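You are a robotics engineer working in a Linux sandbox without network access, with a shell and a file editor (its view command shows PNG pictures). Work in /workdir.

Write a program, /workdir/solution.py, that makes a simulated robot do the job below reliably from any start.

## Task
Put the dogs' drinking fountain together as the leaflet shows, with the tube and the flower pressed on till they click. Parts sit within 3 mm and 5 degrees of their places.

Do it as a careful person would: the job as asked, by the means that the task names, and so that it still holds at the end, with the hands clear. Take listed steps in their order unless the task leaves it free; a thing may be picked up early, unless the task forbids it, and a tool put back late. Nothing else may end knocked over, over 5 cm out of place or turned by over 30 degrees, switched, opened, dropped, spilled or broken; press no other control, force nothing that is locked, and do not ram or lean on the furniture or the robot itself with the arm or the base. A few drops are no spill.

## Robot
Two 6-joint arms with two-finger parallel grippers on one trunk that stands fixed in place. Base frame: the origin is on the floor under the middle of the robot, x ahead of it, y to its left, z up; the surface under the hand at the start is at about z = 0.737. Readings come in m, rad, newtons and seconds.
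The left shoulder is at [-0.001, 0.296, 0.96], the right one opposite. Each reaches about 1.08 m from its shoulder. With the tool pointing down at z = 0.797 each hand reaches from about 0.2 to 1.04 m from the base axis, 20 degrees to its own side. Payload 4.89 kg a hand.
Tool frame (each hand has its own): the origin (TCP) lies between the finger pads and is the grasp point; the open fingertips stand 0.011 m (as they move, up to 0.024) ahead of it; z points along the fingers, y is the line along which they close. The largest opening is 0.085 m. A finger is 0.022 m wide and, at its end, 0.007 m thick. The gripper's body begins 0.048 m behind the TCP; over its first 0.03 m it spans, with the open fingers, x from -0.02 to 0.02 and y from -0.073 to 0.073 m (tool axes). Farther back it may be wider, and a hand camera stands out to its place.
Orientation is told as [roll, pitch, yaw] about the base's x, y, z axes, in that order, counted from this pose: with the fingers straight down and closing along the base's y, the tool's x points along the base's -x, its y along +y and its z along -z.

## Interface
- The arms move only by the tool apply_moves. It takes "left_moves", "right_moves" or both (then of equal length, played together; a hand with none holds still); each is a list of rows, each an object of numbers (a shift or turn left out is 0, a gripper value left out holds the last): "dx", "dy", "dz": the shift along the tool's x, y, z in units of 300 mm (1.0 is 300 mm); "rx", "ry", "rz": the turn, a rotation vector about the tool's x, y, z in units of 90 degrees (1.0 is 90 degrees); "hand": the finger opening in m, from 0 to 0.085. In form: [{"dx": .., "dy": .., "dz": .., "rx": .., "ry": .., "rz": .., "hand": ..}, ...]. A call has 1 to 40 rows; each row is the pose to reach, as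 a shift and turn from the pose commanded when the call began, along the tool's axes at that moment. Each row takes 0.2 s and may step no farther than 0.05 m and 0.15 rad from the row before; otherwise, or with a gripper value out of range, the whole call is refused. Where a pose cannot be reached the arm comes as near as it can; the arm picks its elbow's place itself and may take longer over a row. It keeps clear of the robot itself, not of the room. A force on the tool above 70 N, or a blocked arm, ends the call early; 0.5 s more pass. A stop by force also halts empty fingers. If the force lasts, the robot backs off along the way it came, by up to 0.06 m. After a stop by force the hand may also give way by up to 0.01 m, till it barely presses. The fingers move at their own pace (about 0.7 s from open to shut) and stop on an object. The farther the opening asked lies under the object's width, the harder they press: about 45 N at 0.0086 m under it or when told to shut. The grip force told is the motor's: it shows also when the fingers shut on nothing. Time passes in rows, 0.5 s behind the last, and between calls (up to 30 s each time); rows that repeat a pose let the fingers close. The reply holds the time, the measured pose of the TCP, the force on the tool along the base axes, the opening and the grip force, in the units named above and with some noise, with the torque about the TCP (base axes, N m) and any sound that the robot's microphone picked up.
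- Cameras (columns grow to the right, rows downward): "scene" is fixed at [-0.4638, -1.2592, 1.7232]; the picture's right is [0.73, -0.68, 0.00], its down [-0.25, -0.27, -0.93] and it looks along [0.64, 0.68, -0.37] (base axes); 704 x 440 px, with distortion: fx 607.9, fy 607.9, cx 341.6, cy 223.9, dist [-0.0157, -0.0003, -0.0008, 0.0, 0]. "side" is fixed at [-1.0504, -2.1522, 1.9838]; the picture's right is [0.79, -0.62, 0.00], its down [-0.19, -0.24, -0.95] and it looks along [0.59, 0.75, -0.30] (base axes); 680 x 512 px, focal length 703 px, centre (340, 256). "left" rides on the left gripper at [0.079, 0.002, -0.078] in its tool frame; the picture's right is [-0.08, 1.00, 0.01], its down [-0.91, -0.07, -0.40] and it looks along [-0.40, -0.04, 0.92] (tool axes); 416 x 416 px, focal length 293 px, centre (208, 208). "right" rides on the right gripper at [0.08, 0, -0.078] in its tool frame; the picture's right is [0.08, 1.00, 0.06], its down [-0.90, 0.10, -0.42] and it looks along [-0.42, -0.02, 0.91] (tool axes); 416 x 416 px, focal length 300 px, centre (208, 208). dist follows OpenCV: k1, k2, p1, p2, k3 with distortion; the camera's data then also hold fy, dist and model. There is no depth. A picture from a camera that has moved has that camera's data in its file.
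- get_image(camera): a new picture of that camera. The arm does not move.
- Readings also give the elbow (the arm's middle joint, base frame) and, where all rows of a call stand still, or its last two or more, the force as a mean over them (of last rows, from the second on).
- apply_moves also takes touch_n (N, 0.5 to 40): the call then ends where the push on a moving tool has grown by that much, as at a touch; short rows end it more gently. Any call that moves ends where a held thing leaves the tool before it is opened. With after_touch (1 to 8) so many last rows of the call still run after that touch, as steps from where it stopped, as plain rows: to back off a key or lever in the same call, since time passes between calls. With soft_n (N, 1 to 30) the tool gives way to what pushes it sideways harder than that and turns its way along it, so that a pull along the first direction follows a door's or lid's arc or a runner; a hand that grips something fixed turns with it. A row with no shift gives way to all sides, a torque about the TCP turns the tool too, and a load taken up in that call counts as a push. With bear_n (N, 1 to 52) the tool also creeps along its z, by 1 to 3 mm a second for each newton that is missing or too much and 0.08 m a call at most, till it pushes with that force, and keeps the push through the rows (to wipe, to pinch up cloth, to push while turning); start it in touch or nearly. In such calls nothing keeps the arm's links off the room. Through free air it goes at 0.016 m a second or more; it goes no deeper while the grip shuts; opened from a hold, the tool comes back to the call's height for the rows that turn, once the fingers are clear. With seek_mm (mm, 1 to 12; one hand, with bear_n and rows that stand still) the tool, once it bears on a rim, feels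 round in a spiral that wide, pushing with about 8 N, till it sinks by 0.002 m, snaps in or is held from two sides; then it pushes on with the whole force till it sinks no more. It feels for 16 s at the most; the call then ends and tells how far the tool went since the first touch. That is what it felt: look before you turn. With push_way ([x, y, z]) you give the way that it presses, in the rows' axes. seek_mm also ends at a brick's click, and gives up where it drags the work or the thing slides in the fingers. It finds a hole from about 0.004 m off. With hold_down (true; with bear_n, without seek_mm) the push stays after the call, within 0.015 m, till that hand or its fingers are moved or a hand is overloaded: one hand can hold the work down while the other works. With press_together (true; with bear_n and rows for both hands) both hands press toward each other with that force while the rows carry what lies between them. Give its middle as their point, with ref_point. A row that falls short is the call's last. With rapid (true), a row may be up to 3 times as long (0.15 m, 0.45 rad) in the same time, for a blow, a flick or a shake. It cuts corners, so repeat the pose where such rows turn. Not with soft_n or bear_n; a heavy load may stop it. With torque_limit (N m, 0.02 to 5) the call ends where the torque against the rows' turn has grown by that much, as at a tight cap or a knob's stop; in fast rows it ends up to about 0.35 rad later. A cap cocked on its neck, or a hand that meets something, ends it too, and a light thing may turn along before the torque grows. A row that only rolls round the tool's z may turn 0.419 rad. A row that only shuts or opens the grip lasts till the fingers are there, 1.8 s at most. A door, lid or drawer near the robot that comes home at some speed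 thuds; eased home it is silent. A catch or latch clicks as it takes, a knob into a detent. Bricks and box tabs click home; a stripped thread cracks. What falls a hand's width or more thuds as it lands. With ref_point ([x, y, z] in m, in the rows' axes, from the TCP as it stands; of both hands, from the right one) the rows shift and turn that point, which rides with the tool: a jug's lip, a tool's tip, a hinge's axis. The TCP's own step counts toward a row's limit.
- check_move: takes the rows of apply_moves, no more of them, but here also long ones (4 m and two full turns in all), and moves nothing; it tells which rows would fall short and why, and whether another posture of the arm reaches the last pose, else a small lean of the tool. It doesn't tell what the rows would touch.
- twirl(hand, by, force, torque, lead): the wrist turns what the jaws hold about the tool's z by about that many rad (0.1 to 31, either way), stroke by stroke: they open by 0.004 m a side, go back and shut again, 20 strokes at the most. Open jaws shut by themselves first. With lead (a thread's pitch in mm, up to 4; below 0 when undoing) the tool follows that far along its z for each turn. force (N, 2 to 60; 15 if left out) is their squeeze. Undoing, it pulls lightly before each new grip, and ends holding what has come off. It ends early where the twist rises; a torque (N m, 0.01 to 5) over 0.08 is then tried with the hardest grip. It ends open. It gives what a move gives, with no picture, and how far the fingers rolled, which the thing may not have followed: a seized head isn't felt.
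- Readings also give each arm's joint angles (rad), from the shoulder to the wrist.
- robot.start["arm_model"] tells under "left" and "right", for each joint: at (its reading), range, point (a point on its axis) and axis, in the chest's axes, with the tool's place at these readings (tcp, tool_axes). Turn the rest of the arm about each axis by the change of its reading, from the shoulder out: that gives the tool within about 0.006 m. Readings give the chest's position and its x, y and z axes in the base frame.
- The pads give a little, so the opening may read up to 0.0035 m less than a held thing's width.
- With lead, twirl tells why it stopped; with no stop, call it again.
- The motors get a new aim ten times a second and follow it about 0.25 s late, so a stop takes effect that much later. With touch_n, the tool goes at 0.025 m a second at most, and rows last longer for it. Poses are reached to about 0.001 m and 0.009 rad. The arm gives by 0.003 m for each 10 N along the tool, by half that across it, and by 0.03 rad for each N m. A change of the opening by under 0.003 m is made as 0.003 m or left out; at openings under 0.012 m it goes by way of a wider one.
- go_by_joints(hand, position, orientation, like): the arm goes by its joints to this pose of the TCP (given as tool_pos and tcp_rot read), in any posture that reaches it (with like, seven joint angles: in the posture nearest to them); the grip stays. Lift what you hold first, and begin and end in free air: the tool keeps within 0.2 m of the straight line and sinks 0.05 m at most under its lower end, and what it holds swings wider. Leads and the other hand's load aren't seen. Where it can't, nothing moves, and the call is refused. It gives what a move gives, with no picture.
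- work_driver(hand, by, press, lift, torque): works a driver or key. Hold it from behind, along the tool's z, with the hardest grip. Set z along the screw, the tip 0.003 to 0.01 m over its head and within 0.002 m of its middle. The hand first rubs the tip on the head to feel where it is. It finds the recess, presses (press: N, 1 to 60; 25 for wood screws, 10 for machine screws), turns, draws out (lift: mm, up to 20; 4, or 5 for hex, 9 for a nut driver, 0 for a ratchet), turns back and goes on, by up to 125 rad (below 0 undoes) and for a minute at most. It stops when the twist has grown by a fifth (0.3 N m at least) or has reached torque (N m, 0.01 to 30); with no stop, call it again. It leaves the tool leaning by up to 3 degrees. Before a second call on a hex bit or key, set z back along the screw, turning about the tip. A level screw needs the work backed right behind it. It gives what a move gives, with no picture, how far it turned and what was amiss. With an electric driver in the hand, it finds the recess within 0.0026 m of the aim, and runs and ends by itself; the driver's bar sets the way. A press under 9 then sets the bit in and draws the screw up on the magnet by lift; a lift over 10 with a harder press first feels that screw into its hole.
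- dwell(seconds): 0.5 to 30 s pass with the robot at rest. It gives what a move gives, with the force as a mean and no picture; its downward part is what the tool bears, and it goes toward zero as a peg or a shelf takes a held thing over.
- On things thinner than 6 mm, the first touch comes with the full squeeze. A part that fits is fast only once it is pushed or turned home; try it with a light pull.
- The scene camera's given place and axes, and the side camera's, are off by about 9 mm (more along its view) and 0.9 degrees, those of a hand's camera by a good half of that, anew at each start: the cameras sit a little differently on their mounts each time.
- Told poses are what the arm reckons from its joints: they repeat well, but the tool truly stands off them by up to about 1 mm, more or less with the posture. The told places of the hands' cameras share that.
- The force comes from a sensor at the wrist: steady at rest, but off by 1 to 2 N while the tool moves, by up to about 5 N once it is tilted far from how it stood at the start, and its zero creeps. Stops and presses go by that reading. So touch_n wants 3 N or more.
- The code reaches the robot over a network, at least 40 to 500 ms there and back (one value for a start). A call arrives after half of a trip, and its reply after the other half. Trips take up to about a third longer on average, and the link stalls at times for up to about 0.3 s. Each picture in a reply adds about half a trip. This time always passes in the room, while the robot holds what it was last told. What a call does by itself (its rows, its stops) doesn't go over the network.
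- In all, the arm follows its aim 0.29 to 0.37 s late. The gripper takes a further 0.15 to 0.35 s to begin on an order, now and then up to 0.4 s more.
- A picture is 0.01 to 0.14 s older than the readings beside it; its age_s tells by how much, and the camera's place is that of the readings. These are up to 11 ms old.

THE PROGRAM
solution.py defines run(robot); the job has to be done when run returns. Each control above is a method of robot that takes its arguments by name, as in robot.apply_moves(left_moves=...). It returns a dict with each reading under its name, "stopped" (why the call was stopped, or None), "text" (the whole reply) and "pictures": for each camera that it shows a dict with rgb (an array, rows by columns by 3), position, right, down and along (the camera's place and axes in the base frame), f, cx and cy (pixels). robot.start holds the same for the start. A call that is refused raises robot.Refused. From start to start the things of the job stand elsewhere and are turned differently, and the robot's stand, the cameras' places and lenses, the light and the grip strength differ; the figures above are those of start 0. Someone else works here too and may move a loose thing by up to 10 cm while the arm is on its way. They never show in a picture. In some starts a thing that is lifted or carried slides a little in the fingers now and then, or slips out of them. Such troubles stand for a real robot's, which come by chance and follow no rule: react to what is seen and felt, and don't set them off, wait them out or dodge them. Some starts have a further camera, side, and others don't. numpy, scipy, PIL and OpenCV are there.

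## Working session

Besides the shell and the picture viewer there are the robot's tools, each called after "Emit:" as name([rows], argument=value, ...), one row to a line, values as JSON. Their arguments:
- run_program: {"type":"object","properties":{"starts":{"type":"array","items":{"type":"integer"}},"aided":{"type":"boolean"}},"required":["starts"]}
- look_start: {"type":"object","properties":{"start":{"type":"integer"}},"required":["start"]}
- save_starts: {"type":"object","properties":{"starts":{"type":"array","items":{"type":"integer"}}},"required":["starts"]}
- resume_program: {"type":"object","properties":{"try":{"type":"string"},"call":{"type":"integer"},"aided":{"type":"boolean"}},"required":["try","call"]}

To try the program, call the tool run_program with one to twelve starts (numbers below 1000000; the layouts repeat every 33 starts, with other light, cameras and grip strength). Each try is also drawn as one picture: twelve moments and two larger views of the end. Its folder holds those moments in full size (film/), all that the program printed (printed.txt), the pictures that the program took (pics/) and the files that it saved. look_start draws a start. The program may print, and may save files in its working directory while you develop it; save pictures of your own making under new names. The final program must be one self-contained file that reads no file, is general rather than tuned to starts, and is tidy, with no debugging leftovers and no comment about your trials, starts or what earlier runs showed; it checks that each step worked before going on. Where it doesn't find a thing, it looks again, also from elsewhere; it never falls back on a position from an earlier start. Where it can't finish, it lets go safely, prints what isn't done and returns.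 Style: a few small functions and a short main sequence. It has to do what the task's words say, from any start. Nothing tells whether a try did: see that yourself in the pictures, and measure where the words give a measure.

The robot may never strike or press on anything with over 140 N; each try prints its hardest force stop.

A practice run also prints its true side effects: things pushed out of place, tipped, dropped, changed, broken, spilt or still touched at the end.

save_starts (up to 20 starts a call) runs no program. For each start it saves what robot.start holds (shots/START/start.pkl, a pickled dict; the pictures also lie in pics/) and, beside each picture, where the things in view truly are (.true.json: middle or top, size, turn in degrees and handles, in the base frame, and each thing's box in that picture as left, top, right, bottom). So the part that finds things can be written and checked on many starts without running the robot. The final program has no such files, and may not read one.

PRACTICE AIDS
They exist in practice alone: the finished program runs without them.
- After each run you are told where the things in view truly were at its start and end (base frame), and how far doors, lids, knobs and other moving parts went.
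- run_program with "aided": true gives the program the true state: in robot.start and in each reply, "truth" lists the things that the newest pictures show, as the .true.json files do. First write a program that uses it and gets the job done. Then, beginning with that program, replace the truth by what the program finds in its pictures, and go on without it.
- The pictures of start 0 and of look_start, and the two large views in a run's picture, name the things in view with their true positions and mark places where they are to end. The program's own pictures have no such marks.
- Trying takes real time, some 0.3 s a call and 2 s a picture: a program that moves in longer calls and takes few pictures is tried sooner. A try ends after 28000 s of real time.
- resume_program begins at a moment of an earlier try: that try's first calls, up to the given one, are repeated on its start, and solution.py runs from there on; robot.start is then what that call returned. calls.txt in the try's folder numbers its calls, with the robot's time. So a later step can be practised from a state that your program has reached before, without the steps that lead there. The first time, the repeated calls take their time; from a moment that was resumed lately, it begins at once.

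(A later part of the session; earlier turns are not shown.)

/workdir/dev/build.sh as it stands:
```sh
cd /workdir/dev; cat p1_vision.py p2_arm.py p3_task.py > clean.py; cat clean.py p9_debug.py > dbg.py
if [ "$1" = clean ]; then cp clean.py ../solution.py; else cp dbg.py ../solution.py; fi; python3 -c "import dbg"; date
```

```bash
cd /workdir; ls dev runs; sh dev/build.sh clean; wc -l solution.py; cat dev/p3_task.py
```

```text
dev:
a1.py
a10.py
a11.py
a2.py
a3.py
a4.py
a5.py
a6.py
a7.py
a8.py
a9.py
bak1_020.txt
bak2_020.txt
bak3_020.txt
build.sh
clean.py
dbg.py
e.py
e1.py
ed.py
ex1.py
ex2.py
ex3.py
ex4.py
ex5.py
fin.py
geo.py
good022.py
good024.py
good026.py
h1.py
h2.py
h3.py
h4.py
h5.py
lg.sh
lib0.py
m.png
m2.png
mkexp.py
mont.py
new.txt
o0.txt
o1.txt
o2.txt
old.txt
old020.py
p1_vision.py
p2_arm.py
p3_task.py
p3_v1.bak
p9_debug.py
pv.py
q.py
q2.py
rect.py
rl.py
room.py
sc.py
st.py
t1.py
t2.py
t3.py
t4.py
t4o.py
t5.py
truth.py
util.py
wide.pkl

runs:
003_start0
004_start0
005_start15
006_start15
007_start15
008_start15
009_start15
010_start0
010_start19
010_start28
010_start31
010_start5
010_start8
011_start31
012_start0
012_start1
012_start13
012_start16
012_start19
012_start28
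012_start29
012_start31
012_start32
012_start5
012_start6
012_start8
013_start10
013_start11
013_start12
013_start14
013_start17
013_start18
013_start2
013_start3
013_start31
013_start4
013_start7
013_start9
014_start20
014_start21
014_start22
014_start23
014_start24
014_start25
014_start26
014_start27
015_start27
016_start27
017_start20
018_start27
019_start20
020_start14
020_start21
020_start22
020_start24
020_start30
020_start31
020_start34
020_start38
020_start41
020_start49
021_start21
021_start22
021_start31
021_start34
021_start35
021_start36
021_start37
021_start38
021_start39
021_start40
021_start41
021_start42
022_start33
022_start43
022_start44
022_start45
022_start46
022_start47
022_start48
022_start50
022_start51
022_start52
022_start53
022_start54
023_start55
023_start56
023_start57
023_start58
023_start59
023_start60
023_start61
023_start62
023_start63
023_start64
023_start65
023_start68
024_start101
024_start102
024_start103
024_start104
024_start105
024_start106
024_start107
024_start108
024_start109
024_start110
024_start111
024_start112
025_start113
025_start114
025_start115
025_start116
025_start117
025_start118
025_start119
025_start120
025_start121
025_start122
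025_start123
025_start124
026_start125
026_start126
026_start127
026_start128
026_start129
026_start130
026_start131
026_start132
026_start133
026_start134
026_start135
026_start136
027_start129
027_start137
027_start138
027_start139
027_start140
027_start141
027_start142
027_start143
027_start144
027_start145
027_start146
027_start147
028_start148
028_start149
028_start150
028_start151
028_start152
028_start153
028_start154
028_start155
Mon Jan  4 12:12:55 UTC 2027
1167 solution.py


# ---------------------------------------------------------------- the bench

def facing():
    """The basin's pose, turned so that its x points away from the robot."""
    return frame(BASIN.pose[:3, 3], turn(np.arctan2(BASIN.pose[1, 3], BASIN.pose[0, 3]) * UP))


def places():
    """Points on the table, beside and before the basin, around which to look for parts."""
    return carried(facing(), np.array([(-0.02, 0.26, 0), (0.08, -0.29, 0), (-0.15, -0.27, 0), (-0.15, 0.1, 0)]))


def leftward(arm, pose):
    """How far left of the basin, where the wall is, the wrist comes at this pose."""
    return carried(np.linalg.inv(facing()), arm.wrist(pose))[:, 1].max()


def viewpoint(bench, arm, target, distance, swing, lean):
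    """A pose, as near to this distance, swing and lean (in degrees) as may be, that aims the camera at the target."""
    options = np.array(list(product(range(swing - 90, swing + 91, 15), range(-20, 46, 5), (0, 0.04, 0.08))))
    for swing, lean, extra in options[np.argsort(abs(options - (swing, lean, 0)) @ (3, 1, 600))]:
        axes = leaning(arm.bearing(target) + swing * DEG, lean * DEG)
        pose = frame(target - axes @ (arm.mount[:3, 3] + (distance + extra) * arm.mount[:3, 2]), axes)
        if arm.reaches(pose) and leftward(arm, pose) < ELBOW_ROOM and room(bench, arm, None, pose, 0.085) > 0.015:
            return pose
    raise Trouble(f'the {arm.side} hand cannot look at {target.round(2)}')


class Bench:
    """Both arms and what is known of the things on the table."""

    def __init__(self, robot):
        self.left, self.right = self.arms = Arm(robot, 'left'), Arm(robot, 'right')
        self.table, self.wall = TABLE, ELBOW_ROOM + 0.1
        self.fitted, self.tried = [BASIN], []
        for part in (BASIN,) + LEAFLET:
            part.pose, part.astray, part.clicked, part.misses = None, False, False, 0

    def others(self, part):
        return [other for other in (BASIN,) + LEAFLET if other is not part and other.pose is not None]

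    def nearest(self, pose):
        """The arms, the one nearer to the pose first."""
        return sorted(self.arms, key=lambda arm: np.linalg.norm(pose[:3, 3] - arm.shoulder))

    def park(self, arm):
        """Draws the hand back toward its shoulder, out of the other's way and off the wall."""
        way = unit((BASIN.pose[:3, 3] - arm.shoulder) * (1, 1, 0))
        spot = arm.shoulder + 0.34 * turn((arm is self.right) * -45 * DEG * UP) @ way + 0.08 * UP
        if np.linalg.norm(arm.pose[:3, 3] - spot) > 0.02:
            self.cross(arm, frame(spot, leaning(arm.bearing(spot), 0)))

    def overhead(self, arm, pose):
        """The pose lifted clear of all things, and drawn in where that is out of reach."""
        pose = raised(pose, self.table + 0.19)
        excess = max(0, arm.posture(pose)[0] - 0.808)
        return shifted(pose, 1.1 * excess * unit((arm.shoulder - pose[:3, 3]) * (1, 1, 0)))

    def cross(self, arm, pose, gap=0.085):
        """Takes the empty hand over all things to the pose."""
        if arm.aim[2, 3] < self.table + 0.15:
            arm.move(self.overhead(arm, arm.aim))
        arm.unwind(pose)
        arm.move(self.overhead(arm, arm.aim), self.overhead(arm, pose), pose, gap=gap)

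    def travel(self, arm, pose, gap=0.085):
        """Like cross, with the other hand parked first."""
        self.park(self.left if arm is self.right else self.right)
        self.cross(arm, pose, gap)

    def let_go(self, arm):
        """Eases off, opens the fingers a little and lifts the hand clear."""
        if arm.aim[2, 3] < arm.pose[2, 3] - MM:
            arm.move(raised(arm.aim, arm.pose[2, 3]))
        arm.set_gap(arm.gap + 12 * MM)
        arm.move(self.overhead(arm, shifted(arm.aim, 0.04 * UP)), step=0.025)

    def view(self, arm, target, distance, swing=0, lean=0):
        self.travel(arm, viewpoint(self, arm, target, distance, swing, lean))
        return arm.look()

    def views(self, target, distance, swings):
        """Pictures of the target by the nearer hand from several sides, given in degrees; steep ones in the basin."""
        arm, inside = self.nearest(frame(target))[0], apart(frame(target), BASIN.pose) < BASIN.radius
        return [self.view(arm, target, distance, swing, 15 if swing and not inside else -10) for swing in swings]

    def fountain(self):
        """The fitted parts as one shape."""
        shape = Part('fountain', np.vstack([part.rings + part.seat * np.array([0, 0, 1, 1, 0])
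                                            for part in self.fitted]) / MM, hue=BASIN.hue)
        shape.pose = BASIN.pose
        return shape


def find_basin(bench):
    """Turns the hand cameras over the table from where they are until one sees the basin."""
    for heading, arm in product((25, 0, 50, -25), (bench.right, bench.left)):
        arm.move(frame(arm.aim[:3, 3], leaning(-arm.sign * heading * DEG, 20 * DEG)))
        views = [arm.look()]
        eye, along = views[0].camera[:3, 3], views[0].camera[:3, 2]
        middle = eye + along * (TABLE - eye[2]) / along[2]
        pose, score = search(views, BASIN, middle, 0.45, np.arange(-0.03, 0.031, 0.01), play=10)
        if score > 0.5:
            BASIN.pose = pose
            return
    raise Trouble('the basin was not found')


def calibrate(bench):
    """Views the basin from several sides to find each camera's true mounting and the table's height."""
    find_basin(bench)
    for arm, doubt in zip(bench.nearest(BASIN.pose), (1.0, 0.5 * MM)):
        views, sightings = [], []
        for swing, lean in ((0, 35), (60, 20), (30, 0), (-30, 0), (-60, 20)):
            view = bench.view(arm, BASIN.pose[:3, 3] + 0.05 * UP, 0.28, swing, lean)
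            pose, score = search([view], BASIN, BASIN.pose[:3, 3], 0.135, np.arange(-0.02, 0.021, 0.008), play=10)
            if score > 0.45:
                views.append(view)
                sightings.append(refine([view], BASIN, pose, freedom(10, 10, 2)))
        steady = [i for i, pose in enumerate(sightings) if apart(pose, sightings[-1]) < 0.035]
        if len(steady) < 4:
            raise Trouble('the basin did not stay in sight')
        views, sightings = [views[i] for i in steady], [sightings[i] for i in steady]
        correction, pose = solve_mount(views, sightings, BASIN.pose, doubt)
        if min(support([view], BASIN, pose)[0] for view in views) < 0.55:
            raise Trouble('the basin moved while it was measured')
        arm.correction = correction
        if doubt > 0.1:
            BASIN.pose, bench.table = pose, pose[2, 3]
    return True


def survey(bench):
    """Looks over the table and notes where the loose parts stand."""
    scores = {part: 0.7 * part.sure for part in LEAFLET}
    for middle in places():
        views = bench.views(middle, 0.4, (-25, 25))
        finds = [(part, *search(views, part, middle, 0.24, (0, BOARD), [BASIN])) for part in LEAFLET]
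        for part, pose, score in sorted(finds, key=lambda find: -find[2]):
            if score > scores[part] and all(apart(pose, other.pose) > other.radius for other in bench.others(part)):
                part.pose, scores[part] = pose, score
        if all(scores[part] > part.sure for part in LEAFLET):
            break
    return True


def guesses(bench, part, middles):
    """Points where distant views, around one middle after the other, seem to show the part."""
    others = bench.others(part)
    for middle in middles:
        views = bench.views(middle, 0.36, (-45, 0, 45))
        for finds in (lambda: [search(views, part, middle, 0.22, (0, BOARD), others)],
                      lambda: hunt(views, part, middle, 0.18, others)[:5]):
            yield from (carried(pose, part.height / 2 * UP) for pose, score in finds() if score > 0.6 * part.sure)


def on_seat(views, part, others):
    """The part's best pose on its seat, and its support, with a bonus for being where it belongs."""
    poses = spins(part, shifted(BASIN.pose, part.seat * UP))
    pose, score = match(views, part, poses, grid(0.001, 0.001), freedom(1, 0.5, 1, 20), others)
    return vetted(views, part, pose, 1.25 * score)


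def relocate(bench, part):
    """Searches for a part that was moved or has fallen, beginning where it was last, and looks closely at it."""
    last = [] if part.pose is None else [np.r_[part.pose[:2, 3], bench.table]]
    tried, finds, others, part.pose = [], [], bench.others(part), None
    for guess in guesses(bench, part, [*last, BASIN.pose[:3, 3], *places()]):
        if all(np.linalg.norm(guess - old) > 0.02 for old in tried):
            tried.append(guess)
            views, under = bench.views(guess, 0.17 + 1.3 * part.radius, (-60, 0, 60)), np.r_[guess[:2], bench.table]
            pose, score = search(views, part, under, 0.03, (0, BOARD), others)
            finds += [(pose, score + 0.05), on_seat(views, part, others)] + hunt(views, part, under, 0.03, others)
            if best(finds)[1] > part.sure:
                break
    if best(finds)[1] < 0.8 * part.sure:
        raise Trouble(f'the {part.name} was not found')
    part.pose, part.astray = best(finds)[0], False


def sight(bench, views, part):
    """Updates a loose part's pose from views on the way to it."""
    levels, others = bench.table - part.pose[2, 3] + np.array([0, BOARD]), bench.others(part)
    if tilt(part.pose) < DEG and abs(levels).min() < 3 * MM:
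        pose, score = match(views, part, spins(part, part.pose), grid(0.012, 0.0015, levels), freedom(5, 0.1, 0, 20),
                            others)
    else:
        pose, score = match(views, part, [part.pose], grid(0.003, 0.001), freedom(0.5, 0.5, 0.5, 2), others)
    if score < 0.3:
        raise Trouble(f'the {part.name} is not where it was')
    part.pose = pose


def sight_fountain(bench, view, cover=(), doubt=0.0):
    """Updates the fountain's pose from a view in which parts may cover it, if it is off by more than doubt."""
    shape = bench.fountain()
    pose, score = match([view], shape, [shape.pose], grid(0.009, 0.0015), freedom(5, 0.02), cover)
    if score < 0.3:
        pose, score = match([view], shape, [shape.pose], grid(0.12, 0.003), freedom(5, 0.02), cover)
        if score < 0.45:
            raise Trouble('the basin is not where it was')
    if apart(pose, shape.pose) > doubt:
        for part in bench.fitted:
            part.pose = frame((*pose[:2, 3], bench.table + part.seat))


def sight_seat(bench, view, part):
    """Where the part's foot has to go: on the axis of its mate, as this view shows it."""
    sight_fountain(bench, view, [part])
    centre = BASIN.pose
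    if part.mate:
        centre = refine([view], part.mate, part.mate.pose, freedom(1, 0.02), bench.others(part.mate), (2.5, 2, 1.5))
    return np.r_[centre[:2, 3], bench.table + part.seat]


def squashed(arm, part):
    """How the grip flattens the part, in the part's frame."""
    return np.diag([1, min(1, (arm.gap + MM) / part.width) if part is FOAM else 1, 1, 1])


def check_grip(bench, arm, view, part, grip):
    """The held part's pose in the tool frame, measured anew since it may have slid in the fingers."""
    pose, flat, pivot = view.tool @ grip, squashed(arm, part), frame(part.grip_height * UP)
    spin = 5 * (part is FLOWER)
    swung = [pose @ nudged(pivot, (0, 0, 0, 0, angle * DEG, 0)) @ np.linalg.inv(pivot) @ flat
             for angle in range(-24, 25, 3)]
    slid, score = match([view], part, swung, grid(0.018, 0.001) @ pose[:3, [0, 2, 1]].T, freedom(2, 2, 3, spin),
                        bench.fitted, 10)
    still = match([view], part, [pose @ flat], np.zeros((1, 3)), freedom(0.2, 0.2, 0.2, spin), bench.fitted)
    pose, score = best([still, (slid, score - 0.07 - 0.3 * tilt(np.linalg.inv(pose) @ slid))])
    if not arm.holds(part) or score < 0.2 or part.hue and colour_share([view], part, pose)[0] < 0.3:
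        raise Trouble(f'the {part.name} has slipped')
    part.pose = pose @ np.linalg.inv(flat)
    part.pose[:3, :3] = Rotation.from_matrix(part.pose[:3, :3]).as_matrix()
    return np.linalg.inv(view.tool) @ part.pose


def seated(bench, part):
    """Looks at the part on the fountain and tells whether it is home."""
    arm = min(bench.arms, key=lambda arm: apart(arm.pose, BASIN.pose))
    view = bench.view(arm, BASIN.pose[:3, 3] + (part.seat + part.height) * UP, 0.24)
    if part is not DISH:
        sight_fountain(bench, view, [part])
    poses, others = spins(part, shifted(BASIN.pose, part.seat * UP)), bench.others(part)
    proud = match([view], part, poses, grid(0.004, 0.002, np.arange(0.004, 0.04, 0.003)), freedom(3, 3, 3, 20), others)
    part.pose, score = best([on_seat([view], part, others), vetted([view], part, *proud)])
    return score > 0.7 * part.sure and near_seat(part, 2.5 * MM, 4 * DEG)


def near_seat(part, height, angle):
    """Whether the part is on the fountain's axis, and no higher over its seat and no more tilted than this."""
    over = part.pose[2, 3] - BASIN.pose[2, 3] - part.seat
    return apart(part.pose, BASIN.pose) < 3 * MM and over < height and tilt(part.pose) < angle


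# ---------------------------------------------------------------- planning

# The arm takes the part at the pose start, with the fingers opened to gap and the tool at grasp in the part's frame.
Route = namedtuple('Route', 'cost arm gap grasp start goal')
# How far the fingertips go past the place to hold, and how much wider than it they open, in mm; the best first.
GRIPS = ((16, 18), (8, 12), (4, 8), (0, 8), (-4, 8), (-8, 8))


def cheapest(options):
    return min((option for option in options if option), key=lambda option: option[0], default=None)


def room(bench, arm, part, tool, gap, floor=0.0):
    """How far the hand and wrist stay from the things other than the part, and from a floor over the table."""
    wrist = arm.wrist(tool)
    if wrist[0, 0] > max(tool[0, 3] + 0.06, BASIN.pose[0, 3] + 0.08) or leftward(arm, tool) > bench.wall:
        return 0.0  # the leaflet and the wall are there
    points = np.vstack([carried(tool, gripper_points(gap)), wrist - 0.09 * UP])
    return min(clearance(points, bench.others(part)), 2 * (points[:, 2].min() - bench.table - floor))


def stances(bench, arm, part, pose, gap, grasp, beyond):
    """Costs and poses, spun about the part's axis, of the ways to have the part in this grasp at this pose."""
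    floor = BOARD * (carried(pose, skin(part))[:, 2].min() > bench.table + BOARD / 2)
    for spin in range(0, 360, 60 if part is FLOWER else 15):
        spun = nudged(pose, (0, 0, 0, 0, 0, spin * DEG))
        tool = spun @ grasp
        slant = 180 - tilt(tool) / DEG
        above = shifted(tool, (carry_height(bench, part, pose) - pose[2, 3]) * UP)
        if slant < 72 and arm.reaches(tool, backed(tool, 0.1), above, shifted(above, beyond * spun[:3, 0])):
            spare = min(room(bench, arm, part, backed(tool, distance), gap, floor) for distance in (0, 0.02, 0.04))
            repeats = sum(1 + (abs(tool[:3, 1] @ old[:3, 1]) > 0.8)
                          for who, what, old in bench.tried if (who, what) == (arm, part) and apart(tool, old) < 0.02)
            if spare > 1.5 * MM:
                roll = abs(arm.posture(tool)[1]) / DEG
                cramp = 3 * max(0, 8 - spare / MM) + 0.6 * max(0, leftward(arm, tool) - ELBOW_ROOM) / MM
                yield slant ** 2 / 30 + roll / 6 + cramp + 13 * repeats, spun


def plan(bench, part, goal, leans, beyond=0.0):
    """The cheapest route that brings the part to the goal pose, with a deep and wide grip if there is one."""
    for depth, margin in np.roll(GRIPS, -part.misses, axis=0) * MM:
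        routes, gap = [], part.width + margin
        for arm, lean in product(bench.arms, leans):
            grasp = hold(part, lean * DEG, depth)
            start = cheapest(stances(bench, arm, part, part.pose, gap, grasp, 0))
            end = start and cheapest(stances(bench, arm, part, goal, gap, grasp, beyond))
            if end:
                cost = start[0] + end[0] + 50 * np.linalg.norm(part.pose[:3, 3] - arm.shoulder) - depth / MM
                routes.append(Route(cost, arm, gap, grasp, start[1], end[1]))
        if routes:
            return cheapest(routes)


def choose_route(bench, part):
    """A route to the seat or, where that is awkward, to a free spot from which the part is easier to take."""
    upright = tilt(part.pose) < 10 * DEG
    direct = plan(bench, part, shifted(BASIN.pose, part.seat * UP), range(0 if upright else -20, 26, 5),
                  OVERSHOOT * part.wide)
    leans = range(0, 41, 5) if upright else range(-40, 41, 10) if part.wide else range(-150, 151, 15)
    spot = free_spot(bench, part)
    for slope, heading in [(0, 0)] + list(product(() if upright or part.wide else (55, 80, 90), (0, 90, -90))):
        goal = frame(spot, turn(heading * DEG * UP) @ turn((0, -slope * DEG, 0)))
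        relay = plan(bench, part, shifted(goal, (spot[2] - carried(goal, skin(part))[:, 2].min()) * UP), leans)
        if direct or relay:
            route = cheapest([direct, relay and relay._replace(cost=relay.cost + 35)])
            return route, route is direct
    raise Trouble(f'the {part.name} cannot be reached')


def carry_height(bench, part, pose):
    """The height for the part's foot at which it clears all things, tilted as at this pose."""
    sag = part.radius * np.sin(tilt(pose)) + part.height * max(0, -pose[2, 2])
    return max(bench.table + (0.135 if TUBE in bench.fitted else 0.11) + sag, pose[2, 3])


def free_spot(bench, part):
    """A clear place on the table before the basin, which both hands reach."""
    def space(spot):
        return min([0.045] + [apart(frame(spot), other.pose) - other.radius - max(part.radius, part.height)
                              for other in bench.others(part) if other not in bench.fitted])

    return max(BASIN.pose[:3, 3] + circle(0.185, 0, (180 + np.array([0, -15, 15, -30, 30, -45, 45])) * DEG), key=space)


# ---------------------------------------------------------------- handling

def grip_depth(part, tool):
    """How far the closed fingertips are past the part's place to hold, at this tool pose."""
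    return fingertip(part.width) - carried(np.linalg.inv(tool) @ part.pose, part.grip_height * UP)[2]


def close_in(bench, part, route):
    """Brings the open fingers around the part, watching it on the way; tells whether they got far enough."""
    def tool(distance=0.0):
        spun = [nudged(part.pose, (0, 0, 0, 0, 0, spin * DEG)) for spin in range(0, 360, 60 if part is FLOWER else 1)]
        part.pose = max(spun, key=lambda pose: pose[:3, 0] @ route.start[:3, 0])
        return backed(part.pose @ route.grasp, distance)

    arm, views = route.arm, []
    bench.tried.append((arm, part, tool()))
    bench.travel(arm, tool(0.1), route.gap)
    for distance in (part.height - part.grip_height + 0.035, 0.012, min(0, grip_depth(part, tool()) - 3 * MM)):
        views.append(arm.look())
        sight(bench, views[-1:], part)
        sight(bench, views, part)
        arm.feel(tool(distance), 5, 4 * MM)
    if arm.stopped:
        arm.move(backed(arm.aim, MM))
    return grip_depth(part, arm.pose) > -5 * MM


def pick(bench, part, route):
    """Grips the part and returns its pose in the tool frame."""
    arm, around = route.arm, close_in(bench, part, route)
    if around:
        arm.set_gap(part.width - part.squeeze)
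    if not (around and arm.holds(part)):
        part.misses += 1
        raise Trouble(f'the fingers missed the {part.name}')
    part.misses = 0
    view, flat, loose = arm.look(), squashed(arm, part), tilt(part.pose) > DEG
    slack = freedom(2, 0.1 + 2 * loose, 3 * loose, 10 * (part is FLOWER))
    pose, _ = match([view], part, [part.pose @ flat], grid(0.002, 0.001), slack, bench.others(part))
    return np.linalg.inv(view.tool) @ pose @ np.linalg.inv(flat)


def carry(bench, arm, part, goal, grip):
    """Lifts the held part and takes it over the goal; returns a view from there."""
    try:
        for pose, step in ((arm.aim @ grip, 0.02), (goal, 0.03)):
            tool = raised(pose, carry_height(bench, part, pose)) @ np.linalg.inv(grip)
            arm.unwind(tool)
            arm.move(tool, step=step)
    finally:
        part.pose = arm.pose @ grip
    return arm.look()


def set_down(bench, arm, part, goal, grip):
    """Carries the held part to the goal on the table and lets go."""
    view = carry(bench, arm, part, goal, grip)
    with suppress(Trouble):  # however it hangs now, it is best let go near the table
        grip = check_grip(bench, arm, view, part, grip)
    tool, part.pose = goal @ np.linalg.inv(grip), goal
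    arm.move(shifted(tool, 0.04 * UP), step=0.02)
    arm.feel(shifted(tool, -3 * MM * UP), 4)
    bench.let_go(arm)


def lower(bench, arm, part, goal, grip):
    """Lowers the held part to the goal, trying a little to each side where it catches."""
    angles = np.arange(6) * 2.4
    for i, aside in enumerate(np.vstack([np.zeros((2, 3)), circle(1.2 * MM, 0, angles), circle(2.2 * MM, 0, angles)])):
        home = shifted(goal, aside) @ np.linalg.inv(grip)
        if aside.any():
            arm.move(raised(home, arm.pose[2, 3] + 1.5 * MM))
        arm.feel(shifted(home, -3 * MM * UP), 6 if i else 4, 2.5 * MM)
        if (arm.pose @ grip)[2, 3] > goal[2, 3] + part.short and i % 4 == 1:
            grip = check_grip(bench, arm, arm.look(), part, grip)
        if (arm.pose @ grip)[2, 3] < goal[2, 3] + part.short:
            return
    raise Trouble(f'the {part.name} does not go down')


def hover(bench, arm, part, goal, grip, height):
    """The tool pose that has the held part over the goal, at this height over the table."""
    if room(bench, arm, part, goal @ np.linalg.inv(grip), arm.gap) <= 0:
        raise Trouble(f'the {part.name} sits askew in the fingers')
    return raised(goal, bench.table + height) @ np.linalg.inv(grip)


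def line_up(bench, arm, part, goal, grip):
    """Brings the held part to just over the fountain; returns the goal and the grip as seen from there."""
    view = carry(bench, arm, part, shifted(goal, OVERSHOOT * part.wide * goal[:3, 0]), grip)
    grip = check_grip(bench, arm, view, part, grip)
    if part.wide:
        with suppress(Trouble):  # the part may hide the basin altogether
            sight_fountain(bench, view, [part], doubt=6 * MM)
    if not part.wide or apart(goal, BASIN.pose) > 4 * MM:
        goal = frame(sight_seat(bench, view, part), goal[:3, :3])
    if part.entry < BASIN.height:
        arm.move(hover(bench, arm, part, goal, grip, 0.11))
        arm.feel(hover(bench, arm, part, goal, grip, part.entry + 0.02), 5, 5 * MM)
        view = arm.look()
        grip = check_grip(bench, arm, view, part, grip)
        goal = frame(sight_seat(bench, view, part), goal[:3, :3])
        if apart(goal, part.pose) > 0.02:
            raise Trouble('the basin has moved')
    arm.move(hover(bench, arm, part, goal, grip, part.entry + 0.008))
    return goal, grip


def insert(bench, arm, part, goal, grip):
    """Lines the held part up, lowers it home, presses it on if it clicks, and lets go."""
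    goal, grip = line_up(bench, arm, part, goal, grip)
    clicks = arm.clicks
    lower(bench, arm, part, goal, grip)
    if part.clicks:
        arm.feel(shifted(arm.aim, -0.017 * UP), 28, MM)
    elif part is not FOAM:  # centre it in its play, so that the offsets do not add up from part to part
        arm.move(shifted(arm.aim, (BASIN.pose - arm.pose @ grip)[:3, 3].clip(-2 * MM, 2 * MM) * (1, 1, 0)))
    part.pose = goal
    bench.let_go(arm)
    part.clicked = arm.clicks > clicks


def bring(bench, part):
    """Moves the part one leg of its way; tells whether that led to its seat."""
    route, to_seat = choose_route(bench, part)
    arm, goal = route.arm, route.goal
    if to_seat and part.wide:  # in the hand it would hide its seat
        bench.travel(arm, raised(goal, bench.table + 0.14) @ route.grasp)
        goal = frame(sight_seat(bench, arm.look(), part), goal[:3, :3])
    grip = pick(bench, part, route)
    origin = arm.pose @ grip
    try:
        (insert if to_seat else set_down)(bench, arm, part, goal, grip)
    except Trouble as trouble:
        if not arm.holds(part):
            raise
        print(f'Trouble: {trouble}; putting the {part.name} back')
        set_down(bench, arm, part, origin, grip)
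        raise Trouble(f'the {part.name} has to be taken anew') from None
    part.astray = part is FLOWER or tilt(goal) > 10 * DEG  # it may tip over
    return to_seat


def push_home(bench, part):
    """Presses on the part from above with the fingertips: lightly, or till it clicks."""
    top = BASIN.pose[:3, 3] + (part.seat + part.push_height) * UP
    for lean, arm in product(np.arange(0, 41, 5) * DEG, bench.nearest(BASIN.pose)):
        axes = leaning(arm.bearing(top), lean)
        tool = frame(top - axes @ (min(lean / 10, 0.01), 0, fingertip(part.push_gap)), axes)
        if arm.reaches(shifted(tool, 0.04 * UP)):
            break
    bench.travel(arm, shifted(tool, 0.04 * UP), part.push_gap)
    tool = shifted(tool, (sight_seat(bench, arm.look(), part) - top) * (1, 1, 0))
    arm.move(shifted(tool, 0.035 * UP))
    clicks = arm.clicks
    arm.feel(shifted(tool, -0.01 * UP), 10)
    for step in (MM, 3 * MM):
        if part.clicks and not part.clicked and arm.clicks == clicks:
            arm.feel(shifted(tool, -0.035 * UP), 40, step)
    arm.move(bench.overhead(arm, shifted(arm.aim, 0.04 * UP)))
    part.clicked |= arm.clicks > clicks


def fit(bench, part):
    """One go at bringing the part home; tells whether it is there."""
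    def done():
        return seated(bench, part) and (part.clicked or not part.clicks)

    if part.astray or part.pose is None:
        sight_fountain(bench, bench.views(BASIN.pose[:3, 3], 0.42, (0,))[0])
        relocate(bench, part)
    part.astray = True
    if not near_seat(part, 4 * MM, 5 * DEG) and not bring(bench, part):
        return False
    if done():
        return True
    if near_seat(part, part.short + 6 * MM, 12 * DEG):
        push_home(bench, part)
        if done():
            return True
    part.astray = True
    raise Trouble(f'the {part.name} did not go home')


def free_hands(bench):
    """Lets go and lifts the hands after a trouble, and keeps off the wall where it has blocked an arm."""
    for arm in bench.arms:
        if 'blocked' in arm.stopped and BASIN.pose is not None and leftward(arm, arm.pose) > ELBOW_ROOM:
            bench.wall = leftward(arm, arm.pose) - 0.03
        if arm.pose[2, 3] < bench.table + 0.18:
            with suppress(Trouble):
                bench.let_go(arm)


def persist(bench, step, *details):
    """Repeats a step until it has worked, freeing the hands after each trouble."""
    for _ in range(10):
        try:
            if step(bench, *details):
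                return
        except Trouble as trouble:
            print('Trouble:', trouble)
            free_hands(bench)
    raise Trouble('a step failed again and again')


def run(robot):
    bench = Bench(robot)
    try:
        persist(bench, calibrate)
        persist(bench, survey)
        for part in LEAFLET:
            persist(bench, fit, part)
            bench.fitted.append(part)
        for arm in bench.arms:
            bench.park(arm)
    except Trouble as trouble:
        print('Stopped:', trouble)
    missing = [part.name for part in LEAFLET if part not in bench.fitted]
    print('Not fitted: ' + ', '.join(missing) if missing else 'The fountain is complete.')
```

```bash
cd /workdir; cat dev/fin.py; cat dev/p9_debug.py; ls runs/028_start155; for r in 025 027 028; do python dev/fin.py $r; done 2>&1 | tail -80
```

```text
"""final true offsets from the basin, in mm, for aided runs"""
from rl import *
import collections,os
D=collections.defaultdict(list)
for pat in sys.argv[1:]:
  for d in sorted(glob.glob('/workdir/runs/%s*'%pat)):
    if 'complete' not in open(d+'/printed.txt').read(): continue
    r=Run(os.path.basename(d)); T={}
    for _,_,rep in r.log:
        for t in rep.get('truth') or []:
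            if t['name'] in PARTS: T[PARTS[t['name']]]=np.array(t['centre'])
    for p in LEAFLET: D[p].append((T[p]-T[BASIN])*1000)
for p,v in D.items(): v=np.array(v); print(p.name,v.mean(0),v.std(0),np.sort(np.hypot(v[:,0],v[:,1]))[-3:])


# ---- development wrapper
import pickle as _pk, sys as _sys, traceback as _tb
np.set_printoptions(precision=1, suppress=True, linewidth=170)
_LOG, _TRUE, _OUT = [], {}, []
_NAMES = {'basin': 'fountain basin', 'fountain': 'fountain basin', 'pump': 'fountain pump', 'cartridge': 'carbon cartridge', 'flower': 'flower spout'}
def _p(*a): _OUT.append(' '.join(map(str, a)))
_print = print
def print(*a): _p('PRINT', *a); _print('[call %d]' % len(_LOG), *a)
def _who(n=2):
    f = _sys._getframe(n); out = []
    while f and f.f_code.co_name != 'run':
        if f.f_code.co_name not in ('play', 'picture', 'look', 'w', 'call', '<listcomp>', '<genexpr>', 'best', '<lambda>'): out.append(f.f_code.co_name)
        f = f.f_back
    return '<'.join(out[:3])
_DROPS = {}
def _force_drop(k):
    f = _sys._getframe()
    while f.f_code.co_name != 'carry': f = f.f_back
    part = f.f_locals['part']
    if f.f_locals['step'] == 0.03 and part.name in _DROPS:
        rows = list(k.values())[0]; n = int(_DROPS.pop(part.name) * len(rows)); _p('FORCED DROP', part.name, n, len(rows))
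        rows[:] = rows[:max(n - 1, 0)] + [dict(r, hand=part.width + .01) for r in rows[max(n - 1, 0):n + 1] + [rows[min(n, len(rows) - 1)]] * 4]
        _LATE.append(part)
_LATE = []
_move = Arm.move
def move(self, *a, **k):
    try: _move(self, *a, **k)
    finally:
        if _LATE: _LATE.clear(); self.aim = self.pose; raise Trouble('forced drop')
Arm.move = move
class _Rec:
    def __init__(s, robot):
        s.r, s.start, s.Refused = robot, robot.start, robot.Refused
        for t in robot.start.get('truth') or []: _TRUE[t['name']] = t
    def __getattr__(s, name):
        def call(**k):
            if name == 'apply_moves' and _DROPS and _who().startswith('move<move<carry'): _force_drop(k)
            r = getattr(s.r, name)(**k); _LOG.append((name, k, r))
            if r.get('pictures'):
                for t in r.get('truth') or []: _TRUE[t['name']] = t
            if name == 'apply_moves':
                h = 'left' if 'left_moves' in k else 'right'; st = r['stopped'] or ''
                _p('#%d' % len(_LOG), '%.0fs' % r['t'], h[0], _who().replace('move<move', 'move'), np.array(r[h + '_tool_pos']) * 1000, np.array(r[h + '_tcp_rot']) / DEG, 'F', np.array(r[h + '_force']), 'gap %.1f %.0fN' % (r[h + '_finger_gap'] * 1000, r[h + '_grasp_force']), {a: b for a, b in k.items() if 'moves' not in a} or '', 'TOUCH' if 'as was asked' in st else st, *[l for l in r['text'].split('\n') if not l.startswith(('t:', 'left_', 'right_', 'chest', 'left joints', 'right joints', 'stopped'))])
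            return r
        return call
def _show(part, pose):
    if pose is None: return 'None'
    t = _TRUE.get(_NAMES.get(part.name, part.name)); s = '%s tilt %.1f' % (pose[:3, 3] * 1000, tilt(pose) / DEG)
    H = {'basin': 80, 'fountain': 80, 'pump': 44, 'foam sleeve': 24, 'riser tube': 82, 'filter holder': 28, 'cartridge': 18, 'drinking dish': 32, 'flower': 28}[part.name]
    if t: s += ' err %s ttilt %s' % ((pose[:3, 3] + pose[:3, 2] * H / 2000 - t['centre']) * 1000, t['tilt'])
    return s
_FITS = []
def _wrap(name, fmt):
    f = globals().get(name)
    def w(*a, **k):
        r = f(*a, **k); who = _who()
        if not who.startswith(('search', 'match', 'hunt', 'settle')):
            _p('   @%d' % len(_LOG), name, who.split('<')[0], fmt(r, *a))
            if name in ('match', 'search', 'refine'): _FITS.append((len(_LOG), who, a[0], a[1], r if name == 'refine' else r[0]))
            if not _KEEP: _FITS.clear()
        return r
    if f: globals()[name] = w
_KEEP = False
_wrap('match', lambda r, v, p, *a: '%s %.2f %s' % (p.name, r[1], _show(p, r[0])))
_wrap('search', lambda r, v, p, *a: '%s %.2f %s' % (p.name, r[1], _show(p, r[0])))
_wrap('refine', lambda r, v, p, *a: '%s %s' % (p.name, _show(p, r)))
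_wrap('solve_mount', lambda r, v, *a: '%s %s basin %s %s' % (r[0][:3, 3] * 1000, Rotation.from_matrix(r[0][:3, :3]).as_rotvec() * 1000, _show(BASIN, r[1]), [round(float(support([x], BASIN, r[1])[0]), 2) for x in v]))
_wrap('hunt', lambda r, v, p, *a: '%s %.2f %s' % (p.name, best(r)[1], _show(p, best(r)[0])))
_wrap('settle', lambda r, v, p, *a: '%s %.2f %s' % (p.name, r[1], _show(p, r[0])))
_wrap('choose_route', lambda r, b, p, *a: p.name + ' %s cost %.0f %s lean %.0f gap %.0f goal tilt %.0f' % ('direct' if r[1] else 'relay', r[0].cost, r[0].arm.side, np.arctan2(r[0].grasp[0, 2], -r[0].grasp[2, 2]) / DEG, r[0].gap * 1000, tilt(r[0].goal) / DEG))
_wrap('check_grip', lambda r, b, a, v, p, g: '%s col %.2f %s' % ('SLID' if abs(r - g)[:3, 3].max() > .001 else 'SAME', colour_share([v], p, v.tool @ r)[0], _show(p, v.tool @ r)))
_wrap('seated', lambda r, *a: str(r))
_lower, _LOW = lower, set()
def lower(bench, arm, part, *a):
    if part.name in _LOW:
        _LOW.remove(part.name); _p('FORCED LOW DROP', part.name); arm.set_gap(part.width + .012); raise Trouble('low drop ' + part.name)
    return _lower(bench, arm, part, *a)
_LOWCHANCE = 0.35
_run = run
_CHANCE = 0.0
def run(robot):
    g = np.random.default_rng(int(abs(sum(robot.start['pictures']['left']['position'] if _CHANCE else [0])) * 1e6))
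    _DROPS.update({p.name: g.uniform(0, 0.7) for p in LEAFLET if g.random() < _CHANCE})
    _LOW.update(p.name for p in LEAFLET if p is not TUBE and np.random.default_rng().random() < _LOWCHANCE)
    try: _run(_Rec(robot))
    except Exception:
        print(_tb.format_exc()); raise
    finally:
        if not _KEEP:
            _pk.dump((robot.start, _LOG), open('log.pkl', 'wb')); open('log.txt', 'w').write('\n'.join(_OUT) + '\n')
calls.txt
film
film.png
log.pkl
log.txt
pics
printed.txt
solution.py
pump [  0.08   0.08 -12.  ] [0.49 0.49 0.  ] [1.   1.41 1.41]
foam sleeve [  0.08   0.08 -13.  ] [0.49 0.49 0.  ] [1. 1. 1.]
riser tube [ 0.08  0.08 39.17] [0.49 0.49 0.37] [1.   1.41 1.41]
filter holder [ 0.    0.17 21.  ] [0.58 0.55 0.  ] [1.   1.   1.41]
cartridge [ 0.17 -0.25 20.  ] [0.69 1.01 0.  ] [1.41 2.   2.  ]
drinking dish [ 0.17 -0.08 49.  ] [0.55 0.64 0.  ] [1.41 1.41 1.41]
flower [ 0.08  0.08 84.67] [0.49 0.49 0.47] [1.   1.41 1.41]
pump [  0.08   0.17 -12.  ] [0.28 0.55 0.  ] [1. 1. 1.]
foam sleeve [  0.08   0.33 -13.  ] [0.28 0.75 0.  ] [1.   1.41 2.  ]
riser tube [ 0.08  0.17 39.25] [0.28 0.55 0.43] [1. 1. 1.]
filter holder [-0.25  0.17 21.  ] [0.43 0.55 0.  ] [1.   1.41 1.41]
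cartridge [-0.17  0.08 20.  ] [0.8  0.95 0.  ] [1.41 2.24 2.24]
drinking dish [ 0.    0.17 49.  ] [0.71 0.55 0.  ] [1.   1.   1.41]
flower [ 0.08  0.17 84.58] [0.28 0.55 0.49] [1. 1. 1.]
pump [  0.25   0.   -12.  ] [0.43 0.71 0.  ] [1. 1. 1.]
foam sleeve [  0.25  -0.25 -13.  ] [0.43 0.66 0.  ] [1.   1.   1.41]
riser tube [ 0.25  0.   39.12] [0.43 0.71 0.33] [1. 1. 1.]
filter holder [ 0.38  0.   21.  ] [0.86 0.71 0.  ] [1.41 1.41 2.  ]
cartridge [ 0.75  0.   20.  ] [1.09 1.12 0.  ] [2.   2.24 3.16]
drinking dish [ 0.5  -0.13 49.  ] [0.5  0.93 0.  ] [1.41 1.41 1.41]
flower [ 0.25  0.   84.37] [0.43 0.71 0.48] [1. 1. 1.]
```

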